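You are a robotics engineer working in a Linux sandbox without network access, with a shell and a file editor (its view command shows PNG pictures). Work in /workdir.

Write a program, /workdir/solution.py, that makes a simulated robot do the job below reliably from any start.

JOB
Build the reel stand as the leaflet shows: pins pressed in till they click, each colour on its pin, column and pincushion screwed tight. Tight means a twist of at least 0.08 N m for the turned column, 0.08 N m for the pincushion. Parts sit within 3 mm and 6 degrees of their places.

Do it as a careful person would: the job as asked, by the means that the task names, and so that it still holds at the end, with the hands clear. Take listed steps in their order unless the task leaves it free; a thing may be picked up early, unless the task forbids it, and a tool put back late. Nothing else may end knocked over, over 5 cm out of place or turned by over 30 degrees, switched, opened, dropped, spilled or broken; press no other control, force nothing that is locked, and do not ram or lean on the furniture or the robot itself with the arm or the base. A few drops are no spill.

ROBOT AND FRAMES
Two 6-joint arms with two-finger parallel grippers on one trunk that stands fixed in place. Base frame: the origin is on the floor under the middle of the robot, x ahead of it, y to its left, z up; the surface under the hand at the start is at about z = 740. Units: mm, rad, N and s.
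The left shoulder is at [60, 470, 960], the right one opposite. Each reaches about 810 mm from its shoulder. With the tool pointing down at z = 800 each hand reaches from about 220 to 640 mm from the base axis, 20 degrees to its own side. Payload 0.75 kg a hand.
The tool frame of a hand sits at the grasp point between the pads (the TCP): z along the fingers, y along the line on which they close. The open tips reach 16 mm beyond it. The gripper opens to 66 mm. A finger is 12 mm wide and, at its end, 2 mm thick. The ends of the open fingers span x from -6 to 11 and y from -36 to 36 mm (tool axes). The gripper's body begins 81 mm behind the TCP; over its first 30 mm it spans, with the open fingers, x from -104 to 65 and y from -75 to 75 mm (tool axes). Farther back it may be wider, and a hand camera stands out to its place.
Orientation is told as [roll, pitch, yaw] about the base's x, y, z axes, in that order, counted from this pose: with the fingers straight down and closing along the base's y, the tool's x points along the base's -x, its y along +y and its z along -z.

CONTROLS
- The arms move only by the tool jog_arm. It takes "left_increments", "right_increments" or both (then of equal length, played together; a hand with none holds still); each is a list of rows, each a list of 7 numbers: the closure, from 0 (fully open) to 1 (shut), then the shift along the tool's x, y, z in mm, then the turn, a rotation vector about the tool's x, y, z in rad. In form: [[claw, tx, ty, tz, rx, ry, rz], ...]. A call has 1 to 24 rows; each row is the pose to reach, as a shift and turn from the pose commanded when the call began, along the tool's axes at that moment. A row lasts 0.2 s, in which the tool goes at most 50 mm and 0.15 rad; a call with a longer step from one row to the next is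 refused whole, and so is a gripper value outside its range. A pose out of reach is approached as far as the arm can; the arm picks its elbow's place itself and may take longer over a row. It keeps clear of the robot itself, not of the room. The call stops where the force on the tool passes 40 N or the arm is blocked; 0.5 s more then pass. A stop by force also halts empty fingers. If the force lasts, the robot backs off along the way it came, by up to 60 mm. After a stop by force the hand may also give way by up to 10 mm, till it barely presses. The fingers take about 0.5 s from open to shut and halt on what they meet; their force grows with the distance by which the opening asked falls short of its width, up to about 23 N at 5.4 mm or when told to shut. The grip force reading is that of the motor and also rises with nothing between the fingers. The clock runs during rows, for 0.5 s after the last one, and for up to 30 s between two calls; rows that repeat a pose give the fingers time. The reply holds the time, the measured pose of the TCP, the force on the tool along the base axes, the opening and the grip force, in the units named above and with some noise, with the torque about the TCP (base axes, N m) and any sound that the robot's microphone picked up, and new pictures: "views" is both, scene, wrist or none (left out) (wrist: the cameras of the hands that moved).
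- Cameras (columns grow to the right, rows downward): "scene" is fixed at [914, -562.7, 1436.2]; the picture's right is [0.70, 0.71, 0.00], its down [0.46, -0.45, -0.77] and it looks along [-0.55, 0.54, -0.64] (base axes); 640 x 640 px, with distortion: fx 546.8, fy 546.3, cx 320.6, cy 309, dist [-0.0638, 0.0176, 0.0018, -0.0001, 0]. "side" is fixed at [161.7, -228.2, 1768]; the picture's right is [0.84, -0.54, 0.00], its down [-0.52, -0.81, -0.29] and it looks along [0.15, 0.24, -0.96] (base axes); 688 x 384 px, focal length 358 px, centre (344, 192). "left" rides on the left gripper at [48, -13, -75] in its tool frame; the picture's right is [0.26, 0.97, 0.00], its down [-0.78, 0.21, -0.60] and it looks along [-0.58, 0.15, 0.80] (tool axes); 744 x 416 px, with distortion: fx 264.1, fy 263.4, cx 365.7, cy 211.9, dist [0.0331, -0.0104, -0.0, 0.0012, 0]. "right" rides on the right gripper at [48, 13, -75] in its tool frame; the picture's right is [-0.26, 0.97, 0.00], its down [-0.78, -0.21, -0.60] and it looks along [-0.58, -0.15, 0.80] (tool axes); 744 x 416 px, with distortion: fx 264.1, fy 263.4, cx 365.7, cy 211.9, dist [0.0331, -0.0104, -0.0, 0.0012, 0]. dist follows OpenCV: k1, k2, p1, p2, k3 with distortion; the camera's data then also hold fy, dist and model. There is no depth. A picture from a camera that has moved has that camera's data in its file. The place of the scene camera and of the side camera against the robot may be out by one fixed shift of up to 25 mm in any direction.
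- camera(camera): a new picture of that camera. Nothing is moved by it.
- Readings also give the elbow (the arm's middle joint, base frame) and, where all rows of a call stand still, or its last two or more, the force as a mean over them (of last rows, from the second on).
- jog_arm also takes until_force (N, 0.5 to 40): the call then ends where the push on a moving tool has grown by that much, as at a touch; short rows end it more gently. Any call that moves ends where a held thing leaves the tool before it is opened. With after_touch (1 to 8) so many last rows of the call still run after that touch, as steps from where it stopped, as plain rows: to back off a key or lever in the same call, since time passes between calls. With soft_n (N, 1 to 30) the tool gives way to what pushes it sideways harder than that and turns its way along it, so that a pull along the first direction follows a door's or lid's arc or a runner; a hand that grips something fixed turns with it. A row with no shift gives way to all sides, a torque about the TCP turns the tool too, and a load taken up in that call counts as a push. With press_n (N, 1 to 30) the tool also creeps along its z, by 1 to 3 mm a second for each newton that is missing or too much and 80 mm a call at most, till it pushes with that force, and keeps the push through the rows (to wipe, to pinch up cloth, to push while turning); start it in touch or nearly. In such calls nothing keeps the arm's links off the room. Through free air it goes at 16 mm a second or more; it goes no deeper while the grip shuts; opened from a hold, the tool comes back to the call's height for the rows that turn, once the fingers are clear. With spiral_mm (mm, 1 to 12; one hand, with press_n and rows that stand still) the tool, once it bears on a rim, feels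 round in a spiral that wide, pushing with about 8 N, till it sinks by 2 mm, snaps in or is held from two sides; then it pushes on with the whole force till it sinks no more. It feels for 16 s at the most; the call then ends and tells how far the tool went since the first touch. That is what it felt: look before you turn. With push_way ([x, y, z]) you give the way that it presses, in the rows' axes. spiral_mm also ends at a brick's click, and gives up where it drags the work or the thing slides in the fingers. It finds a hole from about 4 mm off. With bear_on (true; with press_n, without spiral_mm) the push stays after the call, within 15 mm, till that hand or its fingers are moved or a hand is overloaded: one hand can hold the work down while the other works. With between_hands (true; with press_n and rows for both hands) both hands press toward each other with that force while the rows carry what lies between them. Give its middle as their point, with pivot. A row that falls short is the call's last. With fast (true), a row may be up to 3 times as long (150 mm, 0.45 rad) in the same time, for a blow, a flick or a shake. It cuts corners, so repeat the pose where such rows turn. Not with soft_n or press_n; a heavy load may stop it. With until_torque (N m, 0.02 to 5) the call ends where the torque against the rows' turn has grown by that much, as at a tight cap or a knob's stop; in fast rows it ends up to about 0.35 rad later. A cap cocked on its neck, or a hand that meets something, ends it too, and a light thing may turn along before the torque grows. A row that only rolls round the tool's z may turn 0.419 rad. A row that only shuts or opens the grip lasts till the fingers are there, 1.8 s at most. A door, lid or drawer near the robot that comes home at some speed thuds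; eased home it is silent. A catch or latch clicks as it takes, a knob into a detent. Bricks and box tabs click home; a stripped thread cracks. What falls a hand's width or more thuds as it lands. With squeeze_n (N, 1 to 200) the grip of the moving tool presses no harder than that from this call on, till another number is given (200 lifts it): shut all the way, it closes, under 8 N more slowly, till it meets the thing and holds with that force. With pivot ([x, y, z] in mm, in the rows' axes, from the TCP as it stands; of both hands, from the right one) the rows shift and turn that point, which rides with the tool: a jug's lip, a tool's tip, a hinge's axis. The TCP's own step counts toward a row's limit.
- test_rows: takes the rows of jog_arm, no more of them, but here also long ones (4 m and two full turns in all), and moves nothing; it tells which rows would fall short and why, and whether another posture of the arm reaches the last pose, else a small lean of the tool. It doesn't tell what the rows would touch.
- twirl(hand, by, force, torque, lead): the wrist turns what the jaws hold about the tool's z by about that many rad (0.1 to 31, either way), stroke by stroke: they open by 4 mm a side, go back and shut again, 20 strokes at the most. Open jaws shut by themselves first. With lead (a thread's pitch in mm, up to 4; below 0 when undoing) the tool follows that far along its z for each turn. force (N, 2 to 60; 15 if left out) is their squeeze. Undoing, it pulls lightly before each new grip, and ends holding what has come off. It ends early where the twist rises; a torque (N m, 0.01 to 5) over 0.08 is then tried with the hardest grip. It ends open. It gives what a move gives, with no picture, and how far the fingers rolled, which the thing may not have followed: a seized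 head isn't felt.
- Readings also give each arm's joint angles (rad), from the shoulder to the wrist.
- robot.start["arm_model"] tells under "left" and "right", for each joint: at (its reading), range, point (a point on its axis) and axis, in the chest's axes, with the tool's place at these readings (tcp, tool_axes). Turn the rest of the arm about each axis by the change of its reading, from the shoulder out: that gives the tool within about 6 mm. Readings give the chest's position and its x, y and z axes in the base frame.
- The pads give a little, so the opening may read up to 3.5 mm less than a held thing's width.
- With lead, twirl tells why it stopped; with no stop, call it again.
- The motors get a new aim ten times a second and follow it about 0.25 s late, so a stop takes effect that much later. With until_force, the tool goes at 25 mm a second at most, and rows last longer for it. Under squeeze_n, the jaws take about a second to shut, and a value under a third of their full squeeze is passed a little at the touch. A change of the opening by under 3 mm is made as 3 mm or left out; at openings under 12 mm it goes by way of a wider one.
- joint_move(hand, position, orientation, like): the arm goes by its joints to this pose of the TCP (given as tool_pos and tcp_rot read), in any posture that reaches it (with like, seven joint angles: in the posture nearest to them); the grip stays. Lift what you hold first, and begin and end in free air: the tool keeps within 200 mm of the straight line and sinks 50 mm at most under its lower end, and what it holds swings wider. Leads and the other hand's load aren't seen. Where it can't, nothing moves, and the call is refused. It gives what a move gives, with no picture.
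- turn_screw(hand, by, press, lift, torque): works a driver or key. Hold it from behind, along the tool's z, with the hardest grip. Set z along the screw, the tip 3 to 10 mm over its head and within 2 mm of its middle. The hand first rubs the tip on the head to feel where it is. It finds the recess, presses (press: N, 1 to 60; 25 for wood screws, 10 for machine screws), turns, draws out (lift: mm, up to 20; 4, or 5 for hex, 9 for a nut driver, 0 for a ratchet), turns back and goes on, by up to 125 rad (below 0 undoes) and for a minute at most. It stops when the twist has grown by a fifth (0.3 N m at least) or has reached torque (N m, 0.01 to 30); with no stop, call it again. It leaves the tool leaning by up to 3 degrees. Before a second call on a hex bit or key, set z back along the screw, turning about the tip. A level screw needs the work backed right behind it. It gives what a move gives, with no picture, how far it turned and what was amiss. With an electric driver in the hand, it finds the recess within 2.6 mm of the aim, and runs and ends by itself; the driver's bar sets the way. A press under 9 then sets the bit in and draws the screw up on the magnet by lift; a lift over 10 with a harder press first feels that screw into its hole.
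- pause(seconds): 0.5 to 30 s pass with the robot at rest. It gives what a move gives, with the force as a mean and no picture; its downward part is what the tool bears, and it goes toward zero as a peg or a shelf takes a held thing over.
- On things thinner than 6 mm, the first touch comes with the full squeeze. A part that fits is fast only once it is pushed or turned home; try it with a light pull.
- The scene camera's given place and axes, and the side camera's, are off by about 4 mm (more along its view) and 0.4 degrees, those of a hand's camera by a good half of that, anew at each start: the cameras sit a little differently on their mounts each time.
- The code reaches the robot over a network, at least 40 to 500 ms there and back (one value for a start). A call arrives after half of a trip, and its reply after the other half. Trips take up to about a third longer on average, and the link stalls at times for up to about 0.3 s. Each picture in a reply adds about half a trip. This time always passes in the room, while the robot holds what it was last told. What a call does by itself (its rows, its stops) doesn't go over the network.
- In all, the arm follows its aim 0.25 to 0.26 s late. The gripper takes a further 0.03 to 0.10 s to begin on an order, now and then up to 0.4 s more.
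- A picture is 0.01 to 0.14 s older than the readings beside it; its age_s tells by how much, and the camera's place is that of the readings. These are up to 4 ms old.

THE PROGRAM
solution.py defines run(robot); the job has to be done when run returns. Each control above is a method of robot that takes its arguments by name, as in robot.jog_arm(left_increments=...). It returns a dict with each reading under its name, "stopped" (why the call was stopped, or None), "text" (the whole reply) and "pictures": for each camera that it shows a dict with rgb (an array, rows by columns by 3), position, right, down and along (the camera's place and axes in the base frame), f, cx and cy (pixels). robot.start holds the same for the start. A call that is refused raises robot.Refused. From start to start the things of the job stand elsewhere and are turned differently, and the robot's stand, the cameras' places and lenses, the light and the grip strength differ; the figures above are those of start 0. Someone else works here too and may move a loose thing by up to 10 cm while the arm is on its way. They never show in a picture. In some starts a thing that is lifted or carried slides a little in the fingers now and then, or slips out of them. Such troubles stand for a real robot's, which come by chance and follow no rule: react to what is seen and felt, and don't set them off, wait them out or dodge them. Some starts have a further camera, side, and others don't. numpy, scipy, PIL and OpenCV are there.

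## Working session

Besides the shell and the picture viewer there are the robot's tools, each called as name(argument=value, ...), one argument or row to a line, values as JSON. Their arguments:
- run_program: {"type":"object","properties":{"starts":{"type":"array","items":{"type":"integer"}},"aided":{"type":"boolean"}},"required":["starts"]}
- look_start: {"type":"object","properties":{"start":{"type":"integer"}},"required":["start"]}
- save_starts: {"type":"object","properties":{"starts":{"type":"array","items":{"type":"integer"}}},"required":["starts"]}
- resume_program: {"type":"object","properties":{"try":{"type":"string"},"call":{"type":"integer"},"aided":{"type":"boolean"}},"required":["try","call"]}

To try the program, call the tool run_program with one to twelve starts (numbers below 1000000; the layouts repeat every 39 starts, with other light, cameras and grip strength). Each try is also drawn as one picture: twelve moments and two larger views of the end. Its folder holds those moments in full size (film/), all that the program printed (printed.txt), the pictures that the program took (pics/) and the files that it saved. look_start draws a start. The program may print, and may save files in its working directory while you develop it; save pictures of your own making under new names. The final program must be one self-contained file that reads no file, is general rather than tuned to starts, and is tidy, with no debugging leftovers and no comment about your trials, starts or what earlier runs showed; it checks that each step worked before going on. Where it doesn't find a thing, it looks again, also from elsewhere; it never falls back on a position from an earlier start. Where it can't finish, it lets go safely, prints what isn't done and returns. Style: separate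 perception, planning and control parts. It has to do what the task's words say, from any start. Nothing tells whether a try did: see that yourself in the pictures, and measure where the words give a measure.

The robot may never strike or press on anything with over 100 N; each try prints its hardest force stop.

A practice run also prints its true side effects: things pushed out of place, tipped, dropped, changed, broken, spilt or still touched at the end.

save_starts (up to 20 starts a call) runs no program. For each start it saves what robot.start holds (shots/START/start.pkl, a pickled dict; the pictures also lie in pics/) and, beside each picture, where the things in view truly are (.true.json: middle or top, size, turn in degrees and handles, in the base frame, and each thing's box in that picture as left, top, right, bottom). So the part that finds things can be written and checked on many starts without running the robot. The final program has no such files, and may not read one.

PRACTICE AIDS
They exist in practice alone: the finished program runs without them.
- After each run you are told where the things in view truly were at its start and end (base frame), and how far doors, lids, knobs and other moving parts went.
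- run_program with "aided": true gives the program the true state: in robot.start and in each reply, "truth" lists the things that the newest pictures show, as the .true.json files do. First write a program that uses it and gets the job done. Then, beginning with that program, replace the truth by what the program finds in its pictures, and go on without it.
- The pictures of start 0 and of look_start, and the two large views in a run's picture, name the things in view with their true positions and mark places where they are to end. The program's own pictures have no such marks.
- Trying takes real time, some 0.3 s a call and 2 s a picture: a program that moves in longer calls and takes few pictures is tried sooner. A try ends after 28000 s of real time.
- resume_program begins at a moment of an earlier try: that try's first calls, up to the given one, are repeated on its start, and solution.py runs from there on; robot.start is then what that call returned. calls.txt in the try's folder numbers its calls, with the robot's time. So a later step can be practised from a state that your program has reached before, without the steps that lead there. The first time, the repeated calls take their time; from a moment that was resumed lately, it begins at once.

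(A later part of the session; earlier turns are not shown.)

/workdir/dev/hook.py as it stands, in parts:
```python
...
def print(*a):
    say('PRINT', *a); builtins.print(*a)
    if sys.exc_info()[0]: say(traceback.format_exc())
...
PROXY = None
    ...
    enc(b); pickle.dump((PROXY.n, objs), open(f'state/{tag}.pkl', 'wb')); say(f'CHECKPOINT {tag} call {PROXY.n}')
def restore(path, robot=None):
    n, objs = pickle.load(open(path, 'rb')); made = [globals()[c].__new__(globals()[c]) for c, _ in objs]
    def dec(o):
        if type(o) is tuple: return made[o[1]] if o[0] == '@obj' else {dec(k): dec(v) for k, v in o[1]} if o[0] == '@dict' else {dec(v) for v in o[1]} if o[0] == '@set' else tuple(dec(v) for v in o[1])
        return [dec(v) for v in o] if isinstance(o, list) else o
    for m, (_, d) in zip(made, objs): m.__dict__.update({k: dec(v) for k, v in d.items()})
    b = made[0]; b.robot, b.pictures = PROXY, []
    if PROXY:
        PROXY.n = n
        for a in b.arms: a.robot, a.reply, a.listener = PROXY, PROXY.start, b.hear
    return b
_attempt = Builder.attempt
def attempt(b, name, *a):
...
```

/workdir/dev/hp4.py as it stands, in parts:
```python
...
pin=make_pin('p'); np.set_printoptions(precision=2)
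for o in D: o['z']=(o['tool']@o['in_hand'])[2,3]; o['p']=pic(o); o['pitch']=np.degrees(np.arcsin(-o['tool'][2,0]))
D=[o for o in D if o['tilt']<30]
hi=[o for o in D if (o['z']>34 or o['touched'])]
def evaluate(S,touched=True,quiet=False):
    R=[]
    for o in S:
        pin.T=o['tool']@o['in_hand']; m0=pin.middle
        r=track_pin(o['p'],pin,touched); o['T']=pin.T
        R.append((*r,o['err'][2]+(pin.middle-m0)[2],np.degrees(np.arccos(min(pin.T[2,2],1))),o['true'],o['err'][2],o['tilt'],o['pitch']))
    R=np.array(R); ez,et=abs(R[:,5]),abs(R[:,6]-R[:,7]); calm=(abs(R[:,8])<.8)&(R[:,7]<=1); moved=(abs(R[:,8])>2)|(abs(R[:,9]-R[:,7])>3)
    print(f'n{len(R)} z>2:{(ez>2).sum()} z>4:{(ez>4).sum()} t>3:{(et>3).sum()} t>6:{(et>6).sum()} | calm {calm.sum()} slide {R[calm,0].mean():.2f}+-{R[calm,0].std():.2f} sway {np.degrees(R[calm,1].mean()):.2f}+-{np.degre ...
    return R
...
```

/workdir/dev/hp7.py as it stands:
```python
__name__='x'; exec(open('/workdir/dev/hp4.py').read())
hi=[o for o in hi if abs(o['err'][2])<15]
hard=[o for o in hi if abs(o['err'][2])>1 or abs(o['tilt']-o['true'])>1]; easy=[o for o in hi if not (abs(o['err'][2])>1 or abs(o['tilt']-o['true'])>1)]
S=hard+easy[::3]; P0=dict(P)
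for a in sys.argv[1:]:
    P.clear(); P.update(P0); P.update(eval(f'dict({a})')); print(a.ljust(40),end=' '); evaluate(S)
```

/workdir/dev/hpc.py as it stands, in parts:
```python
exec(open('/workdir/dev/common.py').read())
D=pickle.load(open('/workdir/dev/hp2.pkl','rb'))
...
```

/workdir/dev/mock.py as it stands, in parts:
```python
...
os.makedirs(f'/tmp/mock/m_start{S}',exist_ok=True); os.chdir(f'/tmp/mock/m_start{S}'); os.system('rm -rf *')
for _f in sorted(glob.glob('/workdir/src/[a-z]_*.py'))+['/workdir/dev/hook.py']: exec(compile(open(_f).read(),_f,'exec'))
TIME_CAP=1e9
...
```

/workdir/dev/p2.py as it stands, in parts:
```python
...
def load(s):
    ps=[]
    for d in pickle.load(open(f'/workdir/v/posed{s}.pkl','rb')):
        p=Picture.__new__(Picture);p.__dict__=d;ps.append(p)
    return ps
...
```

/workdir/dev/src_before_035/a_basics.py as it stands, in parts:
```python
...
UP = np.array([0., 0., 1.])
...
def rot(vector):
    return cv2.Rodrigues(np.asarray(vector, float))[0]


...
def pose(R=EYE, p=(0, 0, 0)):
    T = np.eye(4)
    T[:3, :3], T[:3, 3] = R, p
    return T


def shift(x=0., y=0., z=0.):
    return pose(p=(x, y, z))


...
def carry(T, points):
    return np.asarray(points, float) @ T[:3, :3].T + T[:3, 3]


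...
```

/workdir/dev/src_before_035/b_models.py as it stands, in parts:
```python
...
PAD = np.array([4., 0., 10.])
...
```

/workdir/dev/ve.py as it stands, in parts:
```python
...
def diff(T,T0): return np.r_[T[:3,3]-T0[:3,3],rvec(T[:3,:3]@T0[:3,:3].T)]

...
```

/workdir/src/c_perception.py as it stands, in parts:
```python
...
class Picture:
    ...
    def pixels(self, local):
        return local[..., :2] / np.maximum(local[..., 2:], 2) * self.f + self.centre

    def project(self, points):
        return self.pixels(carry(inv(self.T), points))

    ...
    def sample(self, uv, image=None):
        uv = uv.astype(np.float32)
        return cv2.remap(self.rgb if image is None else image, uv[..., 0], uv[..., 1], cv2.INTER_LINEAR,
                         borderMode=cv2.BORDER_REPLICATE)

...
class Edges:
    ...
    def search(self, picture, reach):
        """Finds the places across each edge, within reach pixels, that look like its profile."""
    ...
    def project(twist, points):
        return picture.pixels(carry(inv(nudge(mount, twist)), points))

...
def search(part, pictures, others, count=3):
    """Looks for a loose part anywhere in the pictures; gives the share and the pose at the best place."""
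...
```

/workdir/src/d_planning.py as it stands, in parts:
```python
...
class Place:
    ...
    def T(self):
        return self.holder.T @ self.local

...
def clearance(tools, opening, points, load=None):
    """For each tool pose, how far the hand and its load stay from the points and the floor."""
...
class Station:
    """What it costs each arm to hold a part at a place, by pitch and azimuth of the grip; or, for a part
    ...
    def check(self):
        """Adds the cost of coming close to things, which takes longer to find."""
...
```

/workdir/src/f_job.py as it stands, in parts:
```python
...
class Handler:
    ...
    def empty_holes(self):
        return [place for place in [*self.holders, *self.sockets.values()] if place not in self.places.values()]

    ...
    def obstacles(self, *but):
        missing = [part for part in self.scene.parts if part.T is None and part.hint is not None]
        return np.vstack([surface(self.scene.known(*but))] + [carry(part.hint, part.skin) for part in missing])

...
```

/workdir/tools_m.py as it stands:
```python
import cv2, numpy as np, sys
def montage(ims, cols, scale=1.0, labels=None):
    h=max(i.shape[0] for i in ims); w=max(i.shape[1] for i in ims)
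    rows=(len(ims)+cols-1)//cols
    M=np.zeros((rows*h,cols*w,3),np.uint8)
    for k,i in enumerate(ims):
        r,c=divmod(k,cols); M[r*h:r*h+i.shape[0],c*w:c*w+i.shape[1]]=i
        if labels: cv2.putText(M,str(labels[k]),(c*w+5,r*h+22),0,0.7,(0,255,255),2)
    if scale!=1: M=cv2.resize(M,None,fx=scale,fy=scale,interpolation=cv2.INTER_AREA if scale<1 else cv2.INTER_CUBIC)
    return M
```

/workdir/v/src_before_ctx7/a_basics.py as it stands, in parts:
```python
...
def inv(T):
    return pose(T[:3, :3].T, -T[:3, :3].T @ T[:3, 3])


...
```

View /workdir/v/a.png

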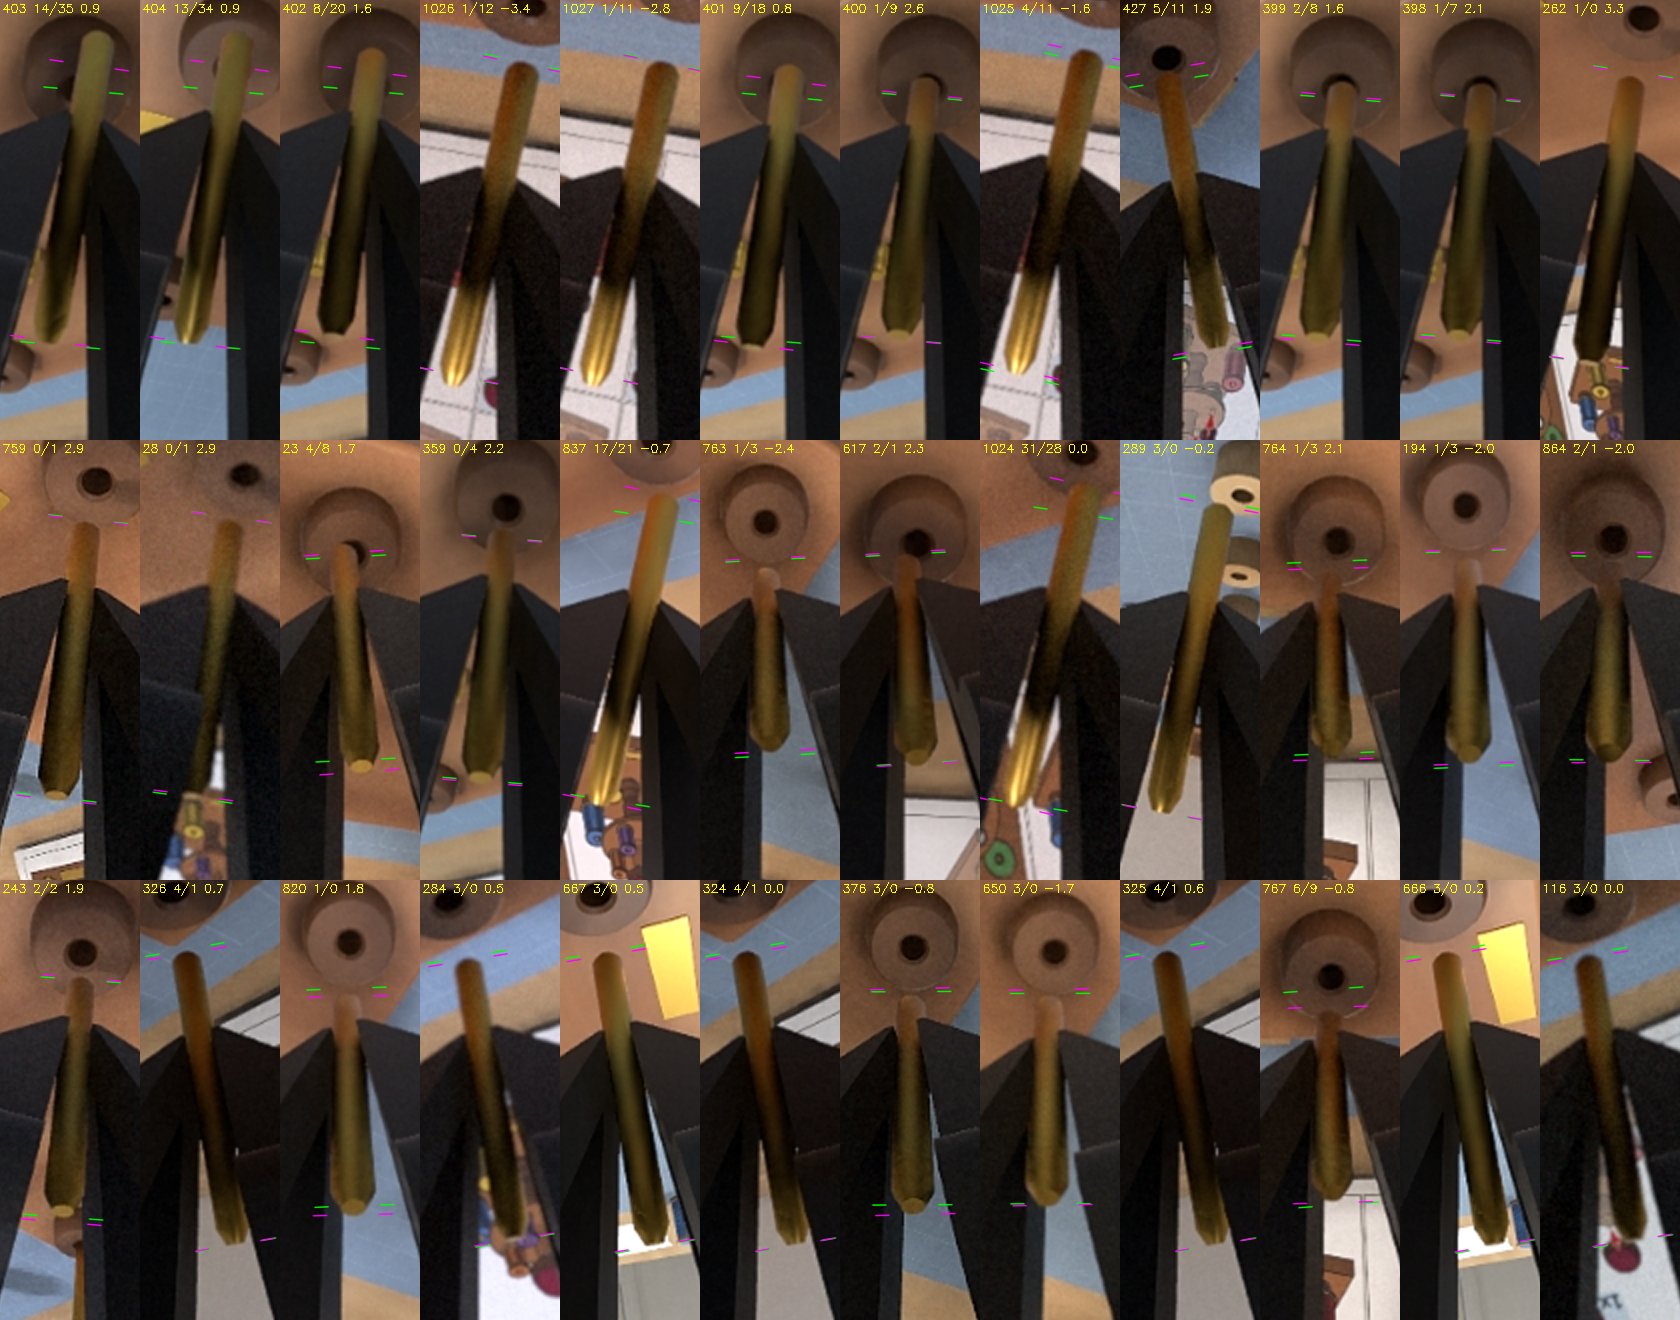

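```bash
cd /workdir; cat > dev/hp8.py <<'E'
exec(open('/workdir/dev/hpc.py').read())
print(PAD); last=None
for o in D:
    if o['tilt']<=1 and o['true']>=5 and abs(o['err'][2])<15:
        across=o['tool'][:3,1]; fwd=np.cross(across,-UP); key=(o['run'],o['true'])
        if key==last: continue
        last=key
        e=-o['err']; th=np.radians(o['true'])
        print(o['run'],o['n'],'pitch %.0f'%np.degrees(np.arcsin(-o['tool'][2,0])),'tilt',o['true'],'lateral %.1f up %.1f'%(e@fwd,e[2]),'pivot over centre %.1f'%(abs(e@fwd)/np.sin(th)), 'in hand',carry(o['in_hand'],UP*25).round(1))
E
python dev/hp8.py
```

```text
[ 4.  0. 10.]
021_start198 125 pitch 5 tilt 8 lateral -0.4 up -1.1 pivot over centre 3.1 in hand [ 4.7 -0.   7.6]
021_start198 126 pitch 5 tilt 7 lateral -0.3 up -1.0 pivot over centre 2.1 in hand [ 4.7 -0.   7.6]
021_start221 156 pitch 14 tilt 8 lateral -0.1 up -1.2 pivot over centre 1.0 in hand [ 3.  -0.   7.1]
021_start221 157 pitch 15 tilt 7 lateral -0.2 up -1.3 pivot over centre 1.8 in hand [ 3.  -0.   7.1]
026_start302 33 pitch 8 tilt 5 lateral -0.3 up -2.4 pivot over centre 3.3 in hand [ 3.2 -0.2  7.3]
026_start302 36 pitch 8 tilt 7 lateral -0.4 up -2.1 pivot over centre 2.9 in hand [ 3.2 -0.2  7.3]
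026_start302 43 pitch 8 tilt 8 lateral -0.6 up -1.6 pivot over centre 4.6 in hand [ 3.2 -0.2  7.3]
026_start302 46 pitch 8 tilt 9 lateral -0.4 up -2.9 pivot over centre 2.7 in hand [ 3.  -0.3  6.3]
026_start302 47 pitch 8 tilt 8 lateral -0.1 up -2.9 pivot over centre 0.5 in hand [ 3.  -0.3  6.3]
026_start302 53 pitch 8 tilt 18 lateral -1.6 up -2.8 pivot over centre 5.3 in hand [ 3.  -0.3  6.3]
026_start302 54 pitch 8 tilt 17 lateral -0.8 up -2.4 pivot over centre 2.9 in hand [ 3.  -0.3  6.3]
026_start302 56 pitch 8 tilt 20 lateral -0.8 up -6.0 pivot over centre 2.3 in hand [ 2.6 -0.4  3.3]
026_start302 63 pitch 7 tilt 35 lateral -1.6 up -5.8 pivot over centre 2.8 in hand [ 2.6 -0.4  3.3]
026_start302 66 pitch 8 tilt 34 lateral -2.2 up -5.5 pivot over centre 3.9 in hand [ 2.6 -0.4  3.3]
026_start302 76 pitch 8 tilt 35 lateral -2.0 up -5.9 pivot over centre 3.5 in hand [ 2.6 -0.4  3.3]
026_start302 77 pitch 8 tilt 34 lateral -2.6 up -6.0 pivot over centre 4.7 in hand [ 2.6 -0.4  3.3]
026_start302 80 pitch 8 tilt 36 lateral -2.2 up -6.0 pivot over centre 3.8 in hand [ 2.6 -0.4  3.3]
026_start302 85 pitch 8 tilt 38 lateral -2.8 up -6.0 pivot over centre 4.6 in hand [ 2.6 -0.4  3.3]
026_start302 120 pitch 8 tilt 39 lateral -2.9 up -5.8 pivot over centre 4.6 in hand [ 2.6 -0.4  3.3]
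026_start302 121 pitch 8 tilt 38 lateral -2.5 up -5.9 pivot over centre 4.1 in hand [ 2.6 -0.4  3.3]
026_start304 94 pitch 30 tilt 11 lateral -5.2 up -8.0 pivot over centre 27.1 in hand [ 4.2  0.1 10.4]
026_start304 98 pitch 32 tilt 9 lateral -4.7 up -2.0 pivot over centre 29.8 in hand [ 7.4  0.2 15.6]
037_start198 27 pitch 19 tilt 7 lateral -0.4 up -0.3 pivot over centre 3.1 in hand [4.6 0.  9.2]
037_start198 35 pitch 14 tilt 6 lateral -1.6 up 0.6 pivot over centre 15.2 in hand [ 4.7 -0.1  9.2]
037_start198 59 pitch 5 tilt 5 lateral 1.0 up 2.2 pivot over centre 11.4 in hand [ 3.8 -0.2 11.2]
037_start198 72 pitch 10 tilt 9 lateral 1.6 up 3.2 pivot over centre 10.2 in hand [ 3.9 -0.3 11.2]
037_start198 108 pitch 27 tilt 7 lateral 0.1 up -0.2 pivot over centre 1.1 in hand [3.4 0.  9.8]
037_start198 197 pitch 36 tilt 5 lateral 0.2 up 0.6 pivot over centre 2.5 in hand [ 3.9 -0.  10.1]
037_start221 63 pitch 31 tilt 5 lateral -0.2 up 2.2 pivot over centre 2.6 in hand [ 4.1 -0.1  9.6]
037_start221 72 pitch 30 tilt 9 lateral -0.1 up 2.3 pivot over centre 0.5 in hand [ 4.1 -0.1  9.6]
037_start221 125 pitch 27 tilt 11 lateral -1.1 up 2.1 pivot over centre 6.0 in hand [ 3.8 -0.  10.1]
037_start221 176 pitch 25 tilt 9 lateral 0.4 up 0.8 pivot over centre 2.7 in hand [4.3 0.  9.2]
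037_start250 52 pitch 22 tilt 7 lateral 0.2 up 1.4 pivot over centre 1.5 in hand [ 5.  -0.   9.7]
037_start250 162 pitch 30 tilt 21 lateral -1.1 up 0.4 pivot over centre 3.1 in hand [ 4.5  0.  10.2]
037_start259 29 pitch 30 tilt 6 lateral -0.4 up 2.1 pivot over centre 4.1 in hand [4.7 0.  9.6]
037_start259 38 pitch 42 tilt 7 lateral 0.4 up -0.2 pivot over centre 3.4 in hand [3.8 0.1 8.5]
037_start259 84 pitch 14 tilt 11 lateral 1.0 up 0.0 pivot over centre 5.2 in hand [ 4.  -0.   7.6]
037_start284 58 pitch 24 tilt 5 lateral -0.1 up 0.4 pivot over centre 0.6 in hand [ 5.9 -0.  10. ]
037_start284 189 pitch 29 tilt 8 lateral -0.5 up -0.3 pivot over centre 3.7 in hand [4.7 0.  9.7]
037_start284 190 pitch 28 tilt 9 lateral -0.6 up -0.9 pivot over centre 3.5 in hand [4.7 0.  9.7]
037_start284 196 pitch 28 tilt 10 lateral -0.4 up -0.0 pivot over centre 2.3 in hand [4.7 0.  9.7]
037_start302 35 pitch 10 tilt 8 lateral -0.1 up 1.1 pivot over centre 0.5 in hand [4.5 0.  9.3]
037_start304 30 pitch 29 tilt 5 lateral 0.4 up 1.0 pivot over centre 4.9 in hand [ 2.6 -0.   9.8]
037_start304 178 pitch 27 tilt 25 lateral 1.4 up 1.1 pivot over centre 3.3 in hand [ 3.1 -0.   9.6]
037_start310 35 pitch 18 tilt 9 lateral 1.0 up 1.1 pivot over centre 6.1 in hand [ 3.7 -0.   9. ]
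037_start310 150 pitch 40 tilt 14 lateral -0.6 up 0.3 pivot over centre 2.6 in hand [ 5.  -0.   9.9]
037_start310 191 pitch 24 tilt 5 lateral -0.3 up -0.2 pivot over centre 3.8 in hand [ 4.1 -0.1 10.2]
037_start310 210 pitch 21 tilt 8 lateral -0.4 up 1.0 pivot over centre 3.0 in hand [ 4.  -0.1 10.1]
037_start318 105 pitch 19 tilt 8 lateral 0.7 up 2.2 pivot over centre 4.9 in hand [ 2.8 -0.   9.1]
037_start318 108 pitch 5 tilt 5 lateral -1.1 up 0.7 pivot over centre 12.6 in hand [ 3.1 -0.   8.9]
037_start321 35 pitch 20 tilt 7 lateral -0.9 up 0.1 pivot over centre 7.6 in hand [5.6 0.  9.7]
037_start321 36 pitch 32 tilt 5 lateral 0.3 up -0.0 pivot over centre 3.4 in hand [5.6 0.1 9.4]
037_start321 137 pitch 30 tilt 28 lateral -1.0 up 0.6 pivot over centre 2.2 in hand [4.8 0.1 9.3]
037_start321 138 pitch 47 tilt 11 lateral 0.6 up 0.8 pivot over centre 3.0 in hand [4.6 0.3 9.2]
037_start321 145 pitch 47 tilt 12 lateral 0.6 up 3.4 pivot over centre 3.0 in hand [ 6.2  0.4 10.6]
037_start321 146 pitch 47 tilt 11 lateral 0.0 up 3.3 pivot over centre 0.1 in hand [ 6.2  0.4 10.6]
037_start321 160 pitch 48 tilt 12 lateral 0.5 up 2.9 pivot over centre 2.2 in hand [ 6.2  0.4 10.6]
037_start321 168 pitch 48 tilt 11 lateral 0.7 up 1.7 pivot over centre 3.6 in hand [ 6.2  0.4 10.6]
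037_start321 175 pitch 47 tilt 12 lateral 0.5 up 3.0 pivot over centre 2.6 in hand [ 6.2  0.4 10.6]
037_start327 29 pitch 20 tilt 5 lateral -0.3 up 0.4 pivot over centre 3.3 in hand [ 4.9  0.  10.6]
037_start327 37 pitch 16 tilt 15 lateral -0.8 up 3.1 pivot over centre 3.2 in hand [ 4.8 -0.  10.6]
037_start327 38 pitch 26 tilt 5 lateral -0.2 up 3.3 pivot over centre 2.4 in hand [ 4.9  0.  10.4]
037_start327 46 pitch 26 tilt 7 lateral -0.4 up 1.6 pivot over centre 2.9 in hand [4.2 0.1 9.1]
037_start327 53 pitch 26 tilt 6 lateral -0.0 up 2.0 pivot over centre 0.1 in hand [4.2 0.1 9.1]
037_start327 58 pitch 26 tilt 7 lateral -0.6 up 2.1 pivot over centre 5.3 in hand [4.2 0.1 9.1]
037_start327 66 pitch 26 tilt 6 lateral -0.2 up 2.2 pivot over centre 2.0 in hand [4.2 0.1 9.1]
037_start327 74 pitch 26 tilt 7 lateral -0.4 up 1.9 pivot over centre 2.9 in hand [4.2 0.1 9.1]
037_start327 103 pitch 10 tilt 9 lateral 0.5 up 0.5 pivot over centre 3.4 in hand [ 4.2 -0.   7.9]
037_start327 164 pitch 27 tilt 6 lateral -1.5 up -0.4 pivot over centre 14.4 in hand [3.  0.  8.9]
037_start327 191 pitch 35 tilt 5 lateral -1.1 up 0.1 pivot over centre 12.5 in hand [ 4.1 -0.   9.1]
```

```bash
cd /workdir; cat > dev/tp.py <<'E'
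P=dict(w=1.3,k=.5,c=10,jump=.2,span=1.2,sig=.8,lin=.01,us=2,ua=.08,side=1.5,gate=13,soft=5,deep=3.5,dark=.5,tip=2.8,top=2.1,rt=2.2,hole=0.)
def track_pin(picture, pin, touched=True):
    pad, across = carry(picture.fingers.T, PAD), picture.fingers.T[:3, 1]
    slides, sways = np.meshgrid(np.arange(-30, 80) * .3, np.arange(-50, 51) * .015 if touched else 0.)
    slides, sways = slides.reshape(-1, 1), sways.reshape(-1, 1)
    turns = Rotation.from_rotvec(sways * across)
    feet, axes = pad + turns.apply(pin.T[:3, 3] - pad - slides * pin.T[:3, 2]), turns.apply(pin.T[:3, 2])
    upward = np.arctan2(*np.diff(picture.project(carry(pin.T, [0 * UP, pin.height * UP])), axis=0)[0, ::-1])
    rgb = cv2.GaussianBlur(picture.rgb, (0, 0), P['sig'])
    image = np.dstack([rgb[..., 2] - P['k'] * rgb[..., 1], rgb[..., 0]])

    def evidence(heights, radius, angles, tip=False):
        centres = carry(inv(picture.T), feet[:, None] + axes[:, None] * np.reshape(heights, (-1, 1)))
        normals = np.c_[np.cos(upward + angles), np.sin(upward + angles)]
        rim = picture.pixels(centres) + normals * radius * picture.f / centres[..., 2:]
        core, inner, outer, beyond = (picture.sample(rim + out * normals, image) for out in (-P['deep'], -P['w'], P['w'], 2.5))
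        step = (outer - inner)[..., 0]
        e = step / (np.abs(step) + P['c']) * (.5 - .5 * np.tanh((core[..., 0] - P['gate']) / P['soft']))
        if tip:
            ratio = core[..., 1] / beyond[..., 1].clip(1)
            e = e * np.clip((ratio - P['dark']) / .25, 0, 1)
            step = (inner - outer)[..., 1]
            e = np.maximum(e, P['hole'] * step / (np.abs(step) + 15) * np.clip((ratio - 1.5) / .5, 0, 1))
        return e.mean(1)
    arc = np.linspace(-P['span'], P['span'], 9)
    parts = [evidence(P['tip'], 3, np.pi + arc, True), evidence(pin.height - P['top'], P['rt'], arc), evidence(np.linspace(3, 52, 20), 3, np.pi * (np.arange(20) + .5))]
    score = parts[0] + parts[1] + P['side'] * parts[2]
    change = np.hypot(slides / P['us'], sways / P['ua'])[:, 0]
    best = (score - P['jump'] * change ** 2 / (1 + change ** 2) - P['lin'] * change).argmax()
    pin.T = pose(turns[best].as_matrix() @ pin.T[:3, :3], feet[best])
    return slides[best, 0], sways[best, 0], parts[0][best], parts[1][best], parts[2][best]
E
sed -i "s/o\['p'\]=pic(o); //; s/track_pin(o\['p'\]/track_pin(pic(o)/" dev/hp4.py
(python dev/hp7.py "" "hole=1" "dark=-9" "tip=2.5" "top=2.4" "side=3" > v/o1.txt &
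python dev/hp7.py "rt=2.6,top=2.6" "rt=1.9,top=1.8" "gate=20" "jump=.3" "k=.6" "lin=.02" > v/o2.txt; wait); cat v/o1.txt v/o2.txt
```

```text
                                         n580 z>2:13 z>4:0 t>3:29 t>6:19 | calm 236 slide -0.09+-0.39 sway 0.32+-0.79 | moved 108 ok 74 | cost 0.612
hole=1                                   n580 z>2:12 z>4:0 t>3:28 t>6:18 | calm 236 slide -0.05+-0.36 sway 0.42+-0.74 | moved 108 ok 75 | cost 0.586
dark=-9                                  n580 z>2:19 z>4:0 t>3:32 t>6:26 | calm 236 slide -0.07+-0.42 sway 0.42+-0.83 | moved 108 ok 74 | cost 0.706
tip=2.5                                  n580 z>2:11 z>4:0 t>3:29 t>6:18 | calm 236 slide -0.14+-0.39 sway 0.07+-0.85 | moved 108 ok 74 | cost 0.608
top=2.4                                  n580 z>2:20 z>4:0 t>3:32 t>6:22 | calm 236 slide -0.27+-0.39 sway 0.58+-0.79 | moved 108 ok 71 | cost 0.719
side=3                                   n580 z>2:11 z>4:0 t>3:30 t>6:19 | calm 236 slide -0.11+-0.41 sway 0.31+-0.80 | moved 108 ok 73 | cost 0.603
rt=2.6,top=2.6                           n580 z>2:13 z>4:0 t>3:27 t>6:20 | calm 236 slide -0.06+-0.36 sway 0.30+-0.76 | moved 108 ok 76 | cost 0.605
rt=1.9,top=1.8                           n580 z>2:13 z>4:0 t>3:30 t>6:18 | calm 236 slide -0.15+-0.41 sway 0.36+-0.81 | moved 108 ok 72 | cost 0.608
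gate=20                                  n580 z>2:12 z>4:0 t>3:30 t>6:17 | calm 236 slide -0.10+-0.42 sway 0.35+-0.78 | moved 108 ok 73 | cost 0.593
jump=.3                                  n580 z>2:15 z>4:0 t>3:32 t>6:24 | calm 236 slide -0.08+-0.36 sway 0.28+-0.71 | moved 108 ok 71 | cost 0.687
k=.6                                     n580 z>2:15 z>4:0 t>3:30 t>6:17 | calm 236 slide -0.13+-0.39 sway 0.38+-0.72 | moved 108 ok 74 | cost 0.594
lin=.02                                  n580 z>2:13 z>4:0 t>3:30 t>6:19 | calm 236 slide -0.09+-0.38 sway 0.31+-0.74 | moved 108 ok 73 | cost 0.615
```

```bash
cd /workdir; sed -i '1s/.*/P=dict(w=1.3,k=.55,c=10,jump=.2,span=1.2,sig=.8,lin=.01,us=2,ua=.08,side=2,gate=18,soft=5,deep=3.5,dark=.5,tip=2.7,top=2.45,rt=2.6,hole=0.)/' dev/tp.py
cat > dev/hp9.py <<'E'
__name__='x'; exec(open('/workdir/dev/hp4.py').read())
for a in sys.argv[1:]: exec(a)
ok=[o for o in D if abs(o['err'][2])<15]
lo=[o for o in ok if not (o['z']>34 or o['touched'])]; hi=[o for o in ok if (o['z']>34 or o['touched'])]
print('low, slide only',end=' '); evaluate([o for o in lo if abs(o['tilt']-o['true'])<3],False)
print('low, both',end=' '); evaluate([o for o in lo if abs(o['tilt']-o['true'])<3][::2],True)
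def perturbed(S,slide,sway):
    out=[]
    for o in S:
        if abs(o['err'][2])<.8 and o['true']<=1:
            T=shift(*PAD)@pose(rot((0,sway,0)))@shift(*-PAD)@o['in_hand']@shift(z=slide)
            m0,m1=carry(o['tool']@o['in_hand'],UP*28.5),carry(o['tool']@T,UP*28.5)
            out.append(dict(o,in_hand=T,err=o['err']+m1-m0))
    return out
for slide,sway in ((4,0),(12,0),(-3,0),(0,.15),(0,-.15),(-2,-.3),(3,.1)):
    print(slide,sway,end=' '); evaluate(perturbed(hi[::5],slide,sway))
for slide in (4,12): print('low',slide,end=' '); evaluate(perturbed(lo[::2],slide,0),False)
E
python dev/hp9.py
```

```text
low, slide only n675 z>2:4 z>4:0 t>3:0 t>6:0 | calm 502 slide -0.04+-0.37 sway 0.00+-0.00 | moved 3 ok 3 | cost 0.225
low, both n338 z>2:3 z>4:0 t>3:5 t>6:0 | calm 250 slide 0.04+-0.42 sway 0.18+-1.05 | moved 1 ok 1 | cost 0.287
4 0 n130 z>2:3 z>4:1 t>3:0 t>6:0 | calm 0 slide nan+-nan sway nan+-nan | moved 130 ok 127 | cost 0.271
12 0 n130 z>2:2 z>4:1 t>3:0 t>6:0 | calm 0 slide nan+-nan sway nan+-nan | moved 130 ok 128 | cost 0.269
-3 0 n130 z>2:1 z>4:0 t>3:1 t>6:0 | calm 0 slide nan+-nan sway nan+-nan | moved 130 ok 128 | cost 0.227
0 0.15 n130 z>2:1 z>4:0 t>3:3 t>6:0 | calm 130 slide -0.08+-0.55 sway -8.08+-1.18 | moved 0 ok 0 | cost 0.275
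0 -0.15 n130 z>2:1 z>4:0 t>3:2 t>6:0 | calm 127 slide -0.10+-0.54 sway 8.44+-1.28 | moved 0 ok 0 | cost 0.275
-2 -0.3 n130 z>2:1 z>4:0 t>3:3 t>6:0 | calm 0 slide nan+-nan sway nan+-nan | moved 96 ok 93 | cost 0.268
3 0.1 n130 z>2:3 z>4:0 t>3:1 t>6:0 | calm 0 slide nan+-nan sway nan+-nan | moved 130 ok 127 | cost 0.306
low 4 n249 z>2:11 z>4:4 t>3:0 t>6:0 | calm 0 slide nan+-nan sway nan+-nan | moved 249 ok 238 | cost 0.297
low 12 n249 z>2:21 z>4:16 t>3:0 t>6:0 | calm 0 slide nan+-nan sway nan+-nan | moved 249 ok 228 | cost 0.710<string>:13: RuntimeWarning: Mean of empty slice.
numpy/_core/_methods.py:144: RuntimeWarning: invalid value encountered in scalar divide
  ret = ret.dtype.type(ret / rcount)
numpy/_core/_methods.py:222: RuntimeWarning: Degrees of freedom <= 0 for slice
  ret = _var(a, axis=axis, dtype=dtype, out=out, ddof=ddof,
numpy/_core/_methods.py:180: RuntimeWarning: invalid value encountered in divide
  arrmean = um.true_divide(arrmean, div, out=arrmean,
numpy/_core/_methods.py:214: RuntimeWarning: invalid value encountered in scalar divide
  ret = ret.dtype.type(ret / rcount)
```

```bash
cd /workdir; grep -h -B1 ">> sink pin" runs/0[23]*/dev.log | python -c "
import sys,re,numpy as np
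z=[];lag=None
for l in sys.stdin:
    m=re.search(r'err\[(.*?)\]',l)
    if m and ' sink ' in l and l[0]=='#': lag=float(m[1].split()[2])
    m=re.search(r'sink pin . miss\[(.*?)\] entry (\S+)',l)
    if m: z.append((*map(float,m[1].split()),float(m[2]),lag))
z=np.array(z); np.set_printoptions(precision=1,suppress=True,linewidth=160)
for e in np.unique(z[:,3]):
    s=z[z[:,3]==e]; print(e,len(s)); h,b=np.histogram(s[:,2],np.arange(-12,18)); print(dict((int(a),int(c)) for a,c in zip(b,h) if c))
print(z[(z[:,2]<-1.5)|((z[:,2]>2.5)&(z[:,2]<7))])
"
```

```text
0.0 1
{-1: 1}
8.6 554
{-9: 1, -3: 2, -2: 1, -1: 4, 0: 104, 1: 164, 2: 12, 3: 2, 4: 1, 5: 1, 6: 3, 7: 10, 8: 43, 9: 126, 10: 59, 11: 14, 12: 6, 14: 1}
12.0 6
{-2: 1, -1: 1, 0: 1, 11: 1, 12: 2}
[[ 1.3  0.5  4.2  8.6  4.6]
 [ 0.2 -0.4  2.8  8.6  3.2]
 [-0.7 -0.5  2.9  8.6  3.2]
 [-0.2  0.2  2.9  8.6  3.8]
 [ 0.3 -0.1  5.5  8.6  3.8]
 [ 0.5  0.5  6.   8.6  3.8]
 [-0.4 -1.2  3.6  8.6  3.8]
 [ 0.1 -0.4  3.1  8.6  3.8]
 [ 0.3  0.1 -2.7  8.6  3.7]
 [ 0.4 -1.   2.7  8.6  3.1]
 [-0.9  0.4 -3.   8.6  3.3]
 [-1.2  1.5 -8.3  8.6 -1.9]
 [-0.2  0.1  6.7  8.6  6.3]
 [ 0.3 -0.8  6.8  8.6  4.2]]
```

```bash
cd /workdir; for r in runs/037_*; do echo "== $r"; grep "^PRINT\|^>> plan pin\|^>> find pin" $r/dev.log | awk '/PRINT/{p=1} p' | cut -c1-150 | uniq | head -14; done
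```

```text
== runs/037_start198
PRINT pin for the green reel: the left arm cannot reach there
>> plan pin 1 cost 4.1 left pitch 40 to [44.75 45.39 16.05] 0.4s
>> plan pin 2 cost 4.1 left pitch 40 to [44.75 45.39 16.05] 0.4s
>> plan pin 1 cost 4.1 left pitch 40 to [44.75 45.39 16.05] 0.4s
== runs/037_start221
PRINT pin for the blue reel: the pin 4 cannot be put there as it is held
>> find pin 4 [ 26.11 257.38   2.99] err[ 0.1  0.4 -0. ] tilt 89/90 yaw 150/-117 0.8s
>> plan pin 1 cost 5.5 left pitch 30 to [-45.98  44.1   15.91] 0.7s
>> plan pin 2 cost 5.5 left pitch 30 to [-45.98  44.1   15.91] 0.6s
>> plan pin 3 cost 5.5 left pitch 30 to [-45.98  44.1   15.91] 0.6s
>> plan pin 4 cost 11.2 left pitch -28 to [-45.98  44.1   15.91] 1.0s
>> plan pin 3 cost 5.5 left pitch 30 to [-45.98  44.1   15.91] 0.6s
PRINT pin for the blue reel: the pin 3 cannot be put there as it is held
>> find pin 3 [-55.25  77.06  18.  ] err[ 0.7 -1.9  4. ] tilt 90/117 yaw -93/-175 0.8s
>> plan pin 1 cost 5.7 left pitch 30 to [-45.53  44.55  15.75] 0.6s
>> plan pin 2 cost 5.7 left pitch 30 to [-45.53  44.55  15.75] 0.6s
>> plan pin 3 cost 10.1 left pitch -29 to [-45.53  44.55  15.75] 0.7s
>> plan pin 4 cost 11.2 left pitch -28 to [-45.53  44.55  15.75] 1.0s
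>> plan pin 2 cost 5.7 left pitch 30 to [-45.53  44.55  15.75] 0.6s
== runs/037_start250
== runs/037_start259
PRINT pin for the blue reel: the pin 1 cannot be put there as it is held
>> plan pin 2 cost 5.7 left pitch 30 to [-45.2   45.02  15.61] 0.5s
>> plan pin 3 cost 5.5 left pitch 30 to [-45.2   45.02  15.61] 0.5s
>> plan pin 4 cost 5.6 left pitch 30 to [-45.2   45.02  15.61] 0.6s
>> plan pin 3 cost 5.5 left pitch 30 to [-45.2   45.02  15.61] 0.5s
PRINT pin for the blue reel: the left arm cannot reach there
== runs/037_start284
PRINT pin for the green reel: the left arm cannot reach there
== runs/037_start302
PRINT pin for the green reel: the left arm cannot reach there
== runs/037_start304
PRINT pin for the green reel: the pin 3 cannot be put there as it is held
>> find pin 3 False  1.0s
>> find pin 3 False  1.3s
== runs/037_start310
PRINT pin for the blue reel: the pin 3 cannot be put there as it is held
>> plan pin 1 cost 4.9 left pitch 25 to [-44.19  44.4   16.05] 0.9s
>> plan pin 2 cost 4.8 left pitch 20 to [-44.19  44.4   16.05] 0.9s
>> plan pin 3 cost 4.8 left pitch 25 to [-44.19  44.4   16.05] 0.9s
>> plan pin 4 cost 4.7 right pitch 40 to [ 46.1  -45.31  16.15] 0.4s
>> plan pin 4 cost 4.7 right pitch 40 to [ 46.1  -45.31  16.15] 0.5s
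>> plan pin 1 cost 3.8 left pitch 35 to [45.29 44.83 16.03] 0.4s
>> plan pin 2 cost 3.8 left pitch 35 to [45.29 44.83 16.03] 0.4s
>> plan pin 3 cost 3.8 left pitch 35 to [45.29 44.83 16.03] 0.4s
PRINT pin for the green reel: the left arm cannot reach there
== runs/037_start318
PRINT pin for the blue reel: the pin 4 is not where it was
>> find pin 4 [-27.54  36.18  18.01] err[ 2.5  2.2 -8. ] tilt 90/107 yaw -49/-127 0.8s
>> plan pin 1 cost 4.7 left pitch 20 to [-45.83  45.91  15.79] 1.0s
>> plan pin 2 cost 4.7 left pitch 20 to [-45.83  45.91  15.79] 0.9s
>> plan pin 3 cost 4.7 left pitch 20 to [-45.83  45.91  15.79] 1.0s
>> plan pin 4 cost 8.8 right pitch -0 to [-120.15 -129.85    3.  ] 2.0s
>> plan pin 3 cost 4.7 left pitch 20 to [-45.83  45.91  15.79] 1.0s
PRINT pin for the blue reel: the pin 3 cannot be put there as it is held
PRINT pin for the blue reel: the left arm cannot reach there
>> find pin 3 [ 50.  260.   28.5] err[ 1.  -1.   0.5] tilt 0/0 yaw 0/-142 0.0s
>> plan pin 1 cost 5.0 left pitch 25 to [-46.15  45.07  15.81] 1.0s
>> plan pin 2 cost 4.9 left pitch 25 to [-46.15  45.07  15.81] 0.8s
>> plan pin 3 cost 5.0 left pitch 25 to [-46.15  45.07  15.81] 0.9s
>> plan pin 4 cost 8.8 right pitch -0 to [-120.15 -129.85    3.  ] 1.8s
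== runs/037_start321
== runs/037_start327
PRINT pin for the green reel: the left arm cannot reach there
>> plan pin 3 cost 4.0 left pitch 35 to [44.59 44.65 15.99] 0.4s
>> plan pin 4 cost 4.6 left pitch 35 to [44.59 44.65 15.99] 0.3s
>> plan pin 3 cost 4.0 left pitch 35 to [44.59 44.65 15.99] 0.4s
PRINT pin for the green reel: the left arm cannot reach there
== runs/037_start328
```

```bash
cd /workdir; for s in 221 304; do echo == $s; grep -n -A60 "PRINT pin" runs/037_start$s/dev.log | grep -v "^[0-9]*-  \|Traceback\|\^\^" | cut -c1-170 | grep -v " approach " | head -42; done
```

```text
== 221
136:PRINT pin for the blue reel: the pin 4 cannot be put there as it is held
153-<run_path>.Trouble: the pin 4 cannot be put there as it is held
154-
155-CHECKPOINT 0072 call 72
156-========== pin for the blue reel t221 cpu37
157-#73 t224 retreat l err[-0.7  0.8 -0.5] F[ 0  0 -2] open4.7
158->> plan_put cost inf pitch 16 arc 0 0.0s
159->> plan_put cost inf pitch 16 arc 0 0.0s
160->> plan_put cost inf pitch 16 arc 0 0.0s
161->> plan_put cost inf pitch 16 arc 0 0.0s
162->> plan_put cost inf pitch 16 arc 0 0.0s
163->> plan_put cost inf pitch -57 arc 0 0.0s
164->> plan_put cost inf pitch -57 arc 0 0.0s
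165->> plan_put cost inf pitch -57 arc 0 0.0s
166->> plan_put cost inf pitch -57 arc 0 0.0s
167->> plan_put cost inf pitch -57 arc 0 0.0s
168->> plan_put cost inf pitch -57 arc 0 0.0s
169->> plan_put cost inf pitch -57 arc 0 0.0s
170->> plan_put cost inf pitch -57 arc 0 0.0s
171->> plan_put cost inf pitch -57 arc 0 0.0s
172->> plan_put cost inf pitch -57 arc 0 0.0s
173->> plan_put cost inf pitch -57 arc 0 0.0s
174->> plan_put cost inf pitch -57 arc 0 0.0s
175->> plan_put cost inf pitch -57 arc 0 0.0s
176->> plan_put cost inf pitch -57 arc 0 0.0s
177->> plan_put cost inf pitch -57 arc 0 0.0s
178->> plan_put cost inf pitch -57 arc 0 0.0s
179->> plan_put cost inf pitch -57 arc 0 0.0s
180->> plan_put cost inf pitch -57 arc 0 0.0s
181->> plan_put cost inf pitch -57 arc 0 0.0s
182->> plan_put cost inf pitch -57 arc 0 0.0s
183->> plan_put cost inf pitch -57 arc 0 0.0s
184->> plan_put cost inf pitch -57 arc 0 0.0s
185->> plan_put cost inf pitch -57 arc 0 0.0s
186->> plan_put cost inf pitch -57 arc 0 0.0s
187->> plan_put cost inf pitch -57 arc 0 0.0s
188->> plan_put cost inf pitch -57 arc 0 0.0s
189->> plan_put cost inf pitch -57 arc 0 0.0s
190->> plan_put cost inf pitch -57 arc 0 0.0s
191->> plan_put cost inf pitch -57 arc 0 0.0s
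192->> plan_put cost inf pitch -57 arc 0 0.0s
193->> plan_put cost inf pitch -57 arc 0 0.0s
== 304
337:PRINT pin for the green reel: the pin 3 cannot be put there as it is held
354-<run_path>.Trouble: the pin 3 cannot be put there as it is held
355-
356-CHECKPOINT 0178 call 178
357-========== pin for the green reel t440 cpu52
358-#179 t443 retreat l err[-0.7  0.6 -1.7] F[ 1 -1 -2] open4.9
359->> plan_put cost inf pitch 11 arc 0 0.0s
360->> plan_put cost inf pitch 11 arc 0 0.0s
361->> plan_put cost inf pitch 11 arc 0 0.0s
362->> plan_put cost inf pitch 11 arc 0 0.0s
363->> plan_put cost inf pitch 11 arc 0 0.0s
364->> plan_put cost inf pitch -79 arc 0 0.0s
365->> plan_put cost inf pitch -79 arc 0 0.0s
366->> plan_put cost inf pitch -79 arc 0 0.0s
367->> plan_put cost inf pitch -79 arc 0 0.0s
368->> plan_put cost inf pitch -79 arc 0 0.0s
369->> plan_put cost inf pitch -79 arc 0 0.0s
370->> plan_put cost inf pitch -79 arc 0 0.0s
371->> plan_put cost inf pitch -79 arc 0 0.0s
372->> plan_put cost inf pitch -79 arc 0 0.0s
373->> plan_put cost inf pitch -79 arc 0 0.0s
374->> plan_put cost inf pitch -79 arc 0 0.0s
375->> plan_put cost inf pitch -79 arc 0 0.0s
376->> plan_put cost inf pitch -79 arc 0 0.0s
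377->> plan_put cost inf pitch -79 arc 0 0.0s
378->> plan_put cost inf pitch -79 arc 0 0.0s
379->> plan_put cost inf pitch -79 arc 0 0.0s
380->> plan_put cost inf pitch -79 arc 0 0.0s
381->> plan_put cost inf pitch -79 arc 0 0.0s
382->> plan_put cost inf pitch -79 arc 0 0.0s
383->> plan_put cost inf pitch -79 arc 0 0.0s
384->> plan_put cost inf pitch -79 arc 0 0.0s
385->> plan_put cost inf pitch -79 arc 0 0.0s
386->> plan_put cost inf pitch -79 arc 0 0.0s
387->> plan_put cost inf pitch -79 arc 0 0.0s
388->> plan_put cost inf pitch -79 arc 0 0.0s
389->> plan_put cost inf pitch -79 arc 0 0.0s
390->> plan_put cost inf pitch -79 arc 0 0.0s
391->> plan_put cost inf pitch -79 arc 0 0.0s
392->> plan_put cost inf pitch -79 arc 0 0.0s
393->> plan_put cost inf pitch -79 arc 0 0.0s
394->> plan_put cost inf pitch -79 arc 0 0.0s
```

```bash
cd /workdir; cat > dev/z1.py <<'E'
exec(open('/workdir/dev/common.py').read())
src=open('/workdir/dev/hook.py').read(); PROXY=None
exec(src[src.index('def restore'):src.index('_attempt = Builder')])
np.set_printoptions(precision=2)
for path in ('037_start221/state/0072','037_start304/state/0178'):
    b=restore(f'/workdir/runs/{path}.pkl'); arm=b.busy; print(arm.in_hand, carry(arm.in_hand,UP*25))
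    for place in b.empty_holes():
        s=Station(arm.load,place,[arm],b.obstacles(arm.load),.3,arm.in_hand); n=np.isfinite(s.cost).sum(); s.check()
        print(place.T[:3,3],n,np.isfinite(s.cost).sum(), clearance(s.tools[0,::4],20,b.obstacles(arm.load)), clearance(s.tools[0,::4],20,carry(place.let_go,arm.load.skin)))
E
python dev/z1.py; sed -n 120,136p runs/037_start221/dev.log | cut -c1-200
```

```text
[[-0.83  0.48 -0.27 10.93]
 [ 0.5   0.87  0.   -0.13]
 [ 0.23 -0.13 -0.96 33.72]
 [ 0.    0.    0.    1.  ]] [ 4.21 -0.06  9.64]
[ 50. 150.   0.] 0 0 [4.33 4.33 4.33 4.33 4.33 4.33] [6.47 6.47 6.47 6.47 6.47 6.47]
[-45.13  44.2   15.91] 0 0 [6.44 6.44 6.8  6.44 6.44 6.8 ] [6.47 6.47 6.47 6.47 6.47 6.47]
[-44.8  -45.8   16.16] 0 0 [6.44 6.44 6.8  6.44 6.44 6.8 ] [6.47 6.47 6.47 6.47 6.47 6.47]
[44.87 44.53 16.08] 0 0 [6.44 6.44 6.8  6.44 6.44 6.8 ] [6.47 6.47 6.47 6.47 6.47 6.47]
[ 45.2  -45.47  16.34] 0 0 [ 6.44  5.06  2.18 -4.48  6.44  6.8 ] [6.47 6.47 6.47 6.47 6.47 6.47]
[[-0.98  0.   -0.19  8.06]
 [ 0.    1.   -0.   -0.03]
 [ 0.19 -0.   -0.98 33.98]
 [ 0.    0.    0.    1.  ]] [ 3.28 -0.06  9.44]
[ 50. 150.   0.] 0 0 [4.56 4.56 4.56 4.56 4.56 4.56] [6.87 6.87 6.87 6.87 6.87 6.87]
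[ 50. 205.   0.] 0 0 [4.56 4.56 4.56 4.56 4.56 4.56] [6.87 6.87 6.87 6.87 6.87 6.87]
[-43.97  44.96  15.83] 0 0 [6.83 6.93 6.83 7.29 6.83 6.95] [6.87 6.87 6.87 6.87 6.87 6.87]
[-44.9  -45.03  16.07] 0 0 [6.83 6.93 6.83 7.29 6.83 6.95] [6.87 6.87 6.87 6.87 6.87 6.87]
[46.02 44.03 16.08] 0 0 [6.83 6.93 6.83 7.29 6.83 6.95] [6.87 6.87 6.87 6.87 6.87 6.87]
#59 t183 put l err[-0.2 -0.8  3. ] F[-2  3  4] open4.7
#60 t185 put l err[ 0.2 -1.2  5.9] F[-4  4  5] open4.7
#63 t195 put l err[-0.  -2.   3.7] F[ 3 -4 -2] open4.7
#63 see l q0.79 n533 tool[-0.3 -0.   0.1] base[ 0.4 -0.7] | held err[ 0.5  0.8 -2.2] tilt 1/5 yaw -16/-126
WG l pitch 30 grip 22 before[ 0.6 -0.7  8.6] at[ 1.2 -0.7  8.5] lag 5.9 V1 [ 3.3 -0.3  8.6] [  0.1 -13.6   0.8] IN1 then err[ 0.5  0.8 -2.2] tilt 1/5 yaw -16/-126
#64 t198 approach l err[-0.8  1.3 -2. ] F[-3  1  1] open4.7
#64 see l q0.80 n513 tool[-0.   0.2 -0.2] base[ 0.2 -0.7] | held err[ 0.1  0.3 -2.2] tilt 0/4 yaw -16/-126
#65 t200 approach l err[ 0.8  0.7 -1.4] F[-2  1  1] open4.7
#66 t202 put l err[ 0.9 -0.2  1.2] F[ 1 -1  2] open4.7
#67 t204 put l err[0.6 0.5 2.5] F[-6  6  3] open4.7
#68 t206 put l err[0.9 0.1 5.4] F[-7  8  7] open4.7
#72 t221 put l err[-1.1  1.1 -1. ] F[-1  1 -3] open4.7
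#72 see l q0.82 n523 tool[ 0.2 -0.3 -0.3] base[ 0.1 -0.7] | held err[ 0.   0.1 -2.3] tilt 0/9 yaw -16/-123
REFIT track_load pin 4 d[ 4.2 -4.3  0.7] [-10.1  -9.8   0. ] err[-0.6  0.7 -2.5] tilt 14/9 yaw -15/-123
WG l pitch 30 grip 22 before[-0.5  0.8  8.1] at[0.1 0.8 8. ] lag 5.4 V2 [-1.1  0.   7.8] [-2.6 -1.2  7.4] [-4.7 -0.8  1.6] IN2 then err[-0.6  0.7 -2.5] tilt 14/9 yaw -15/-123
>> plan_put cost inf pitch 16 arc 0 0.0s
PRINT pin for the blue reel: the pin 4 cannot be put there as it is held
```

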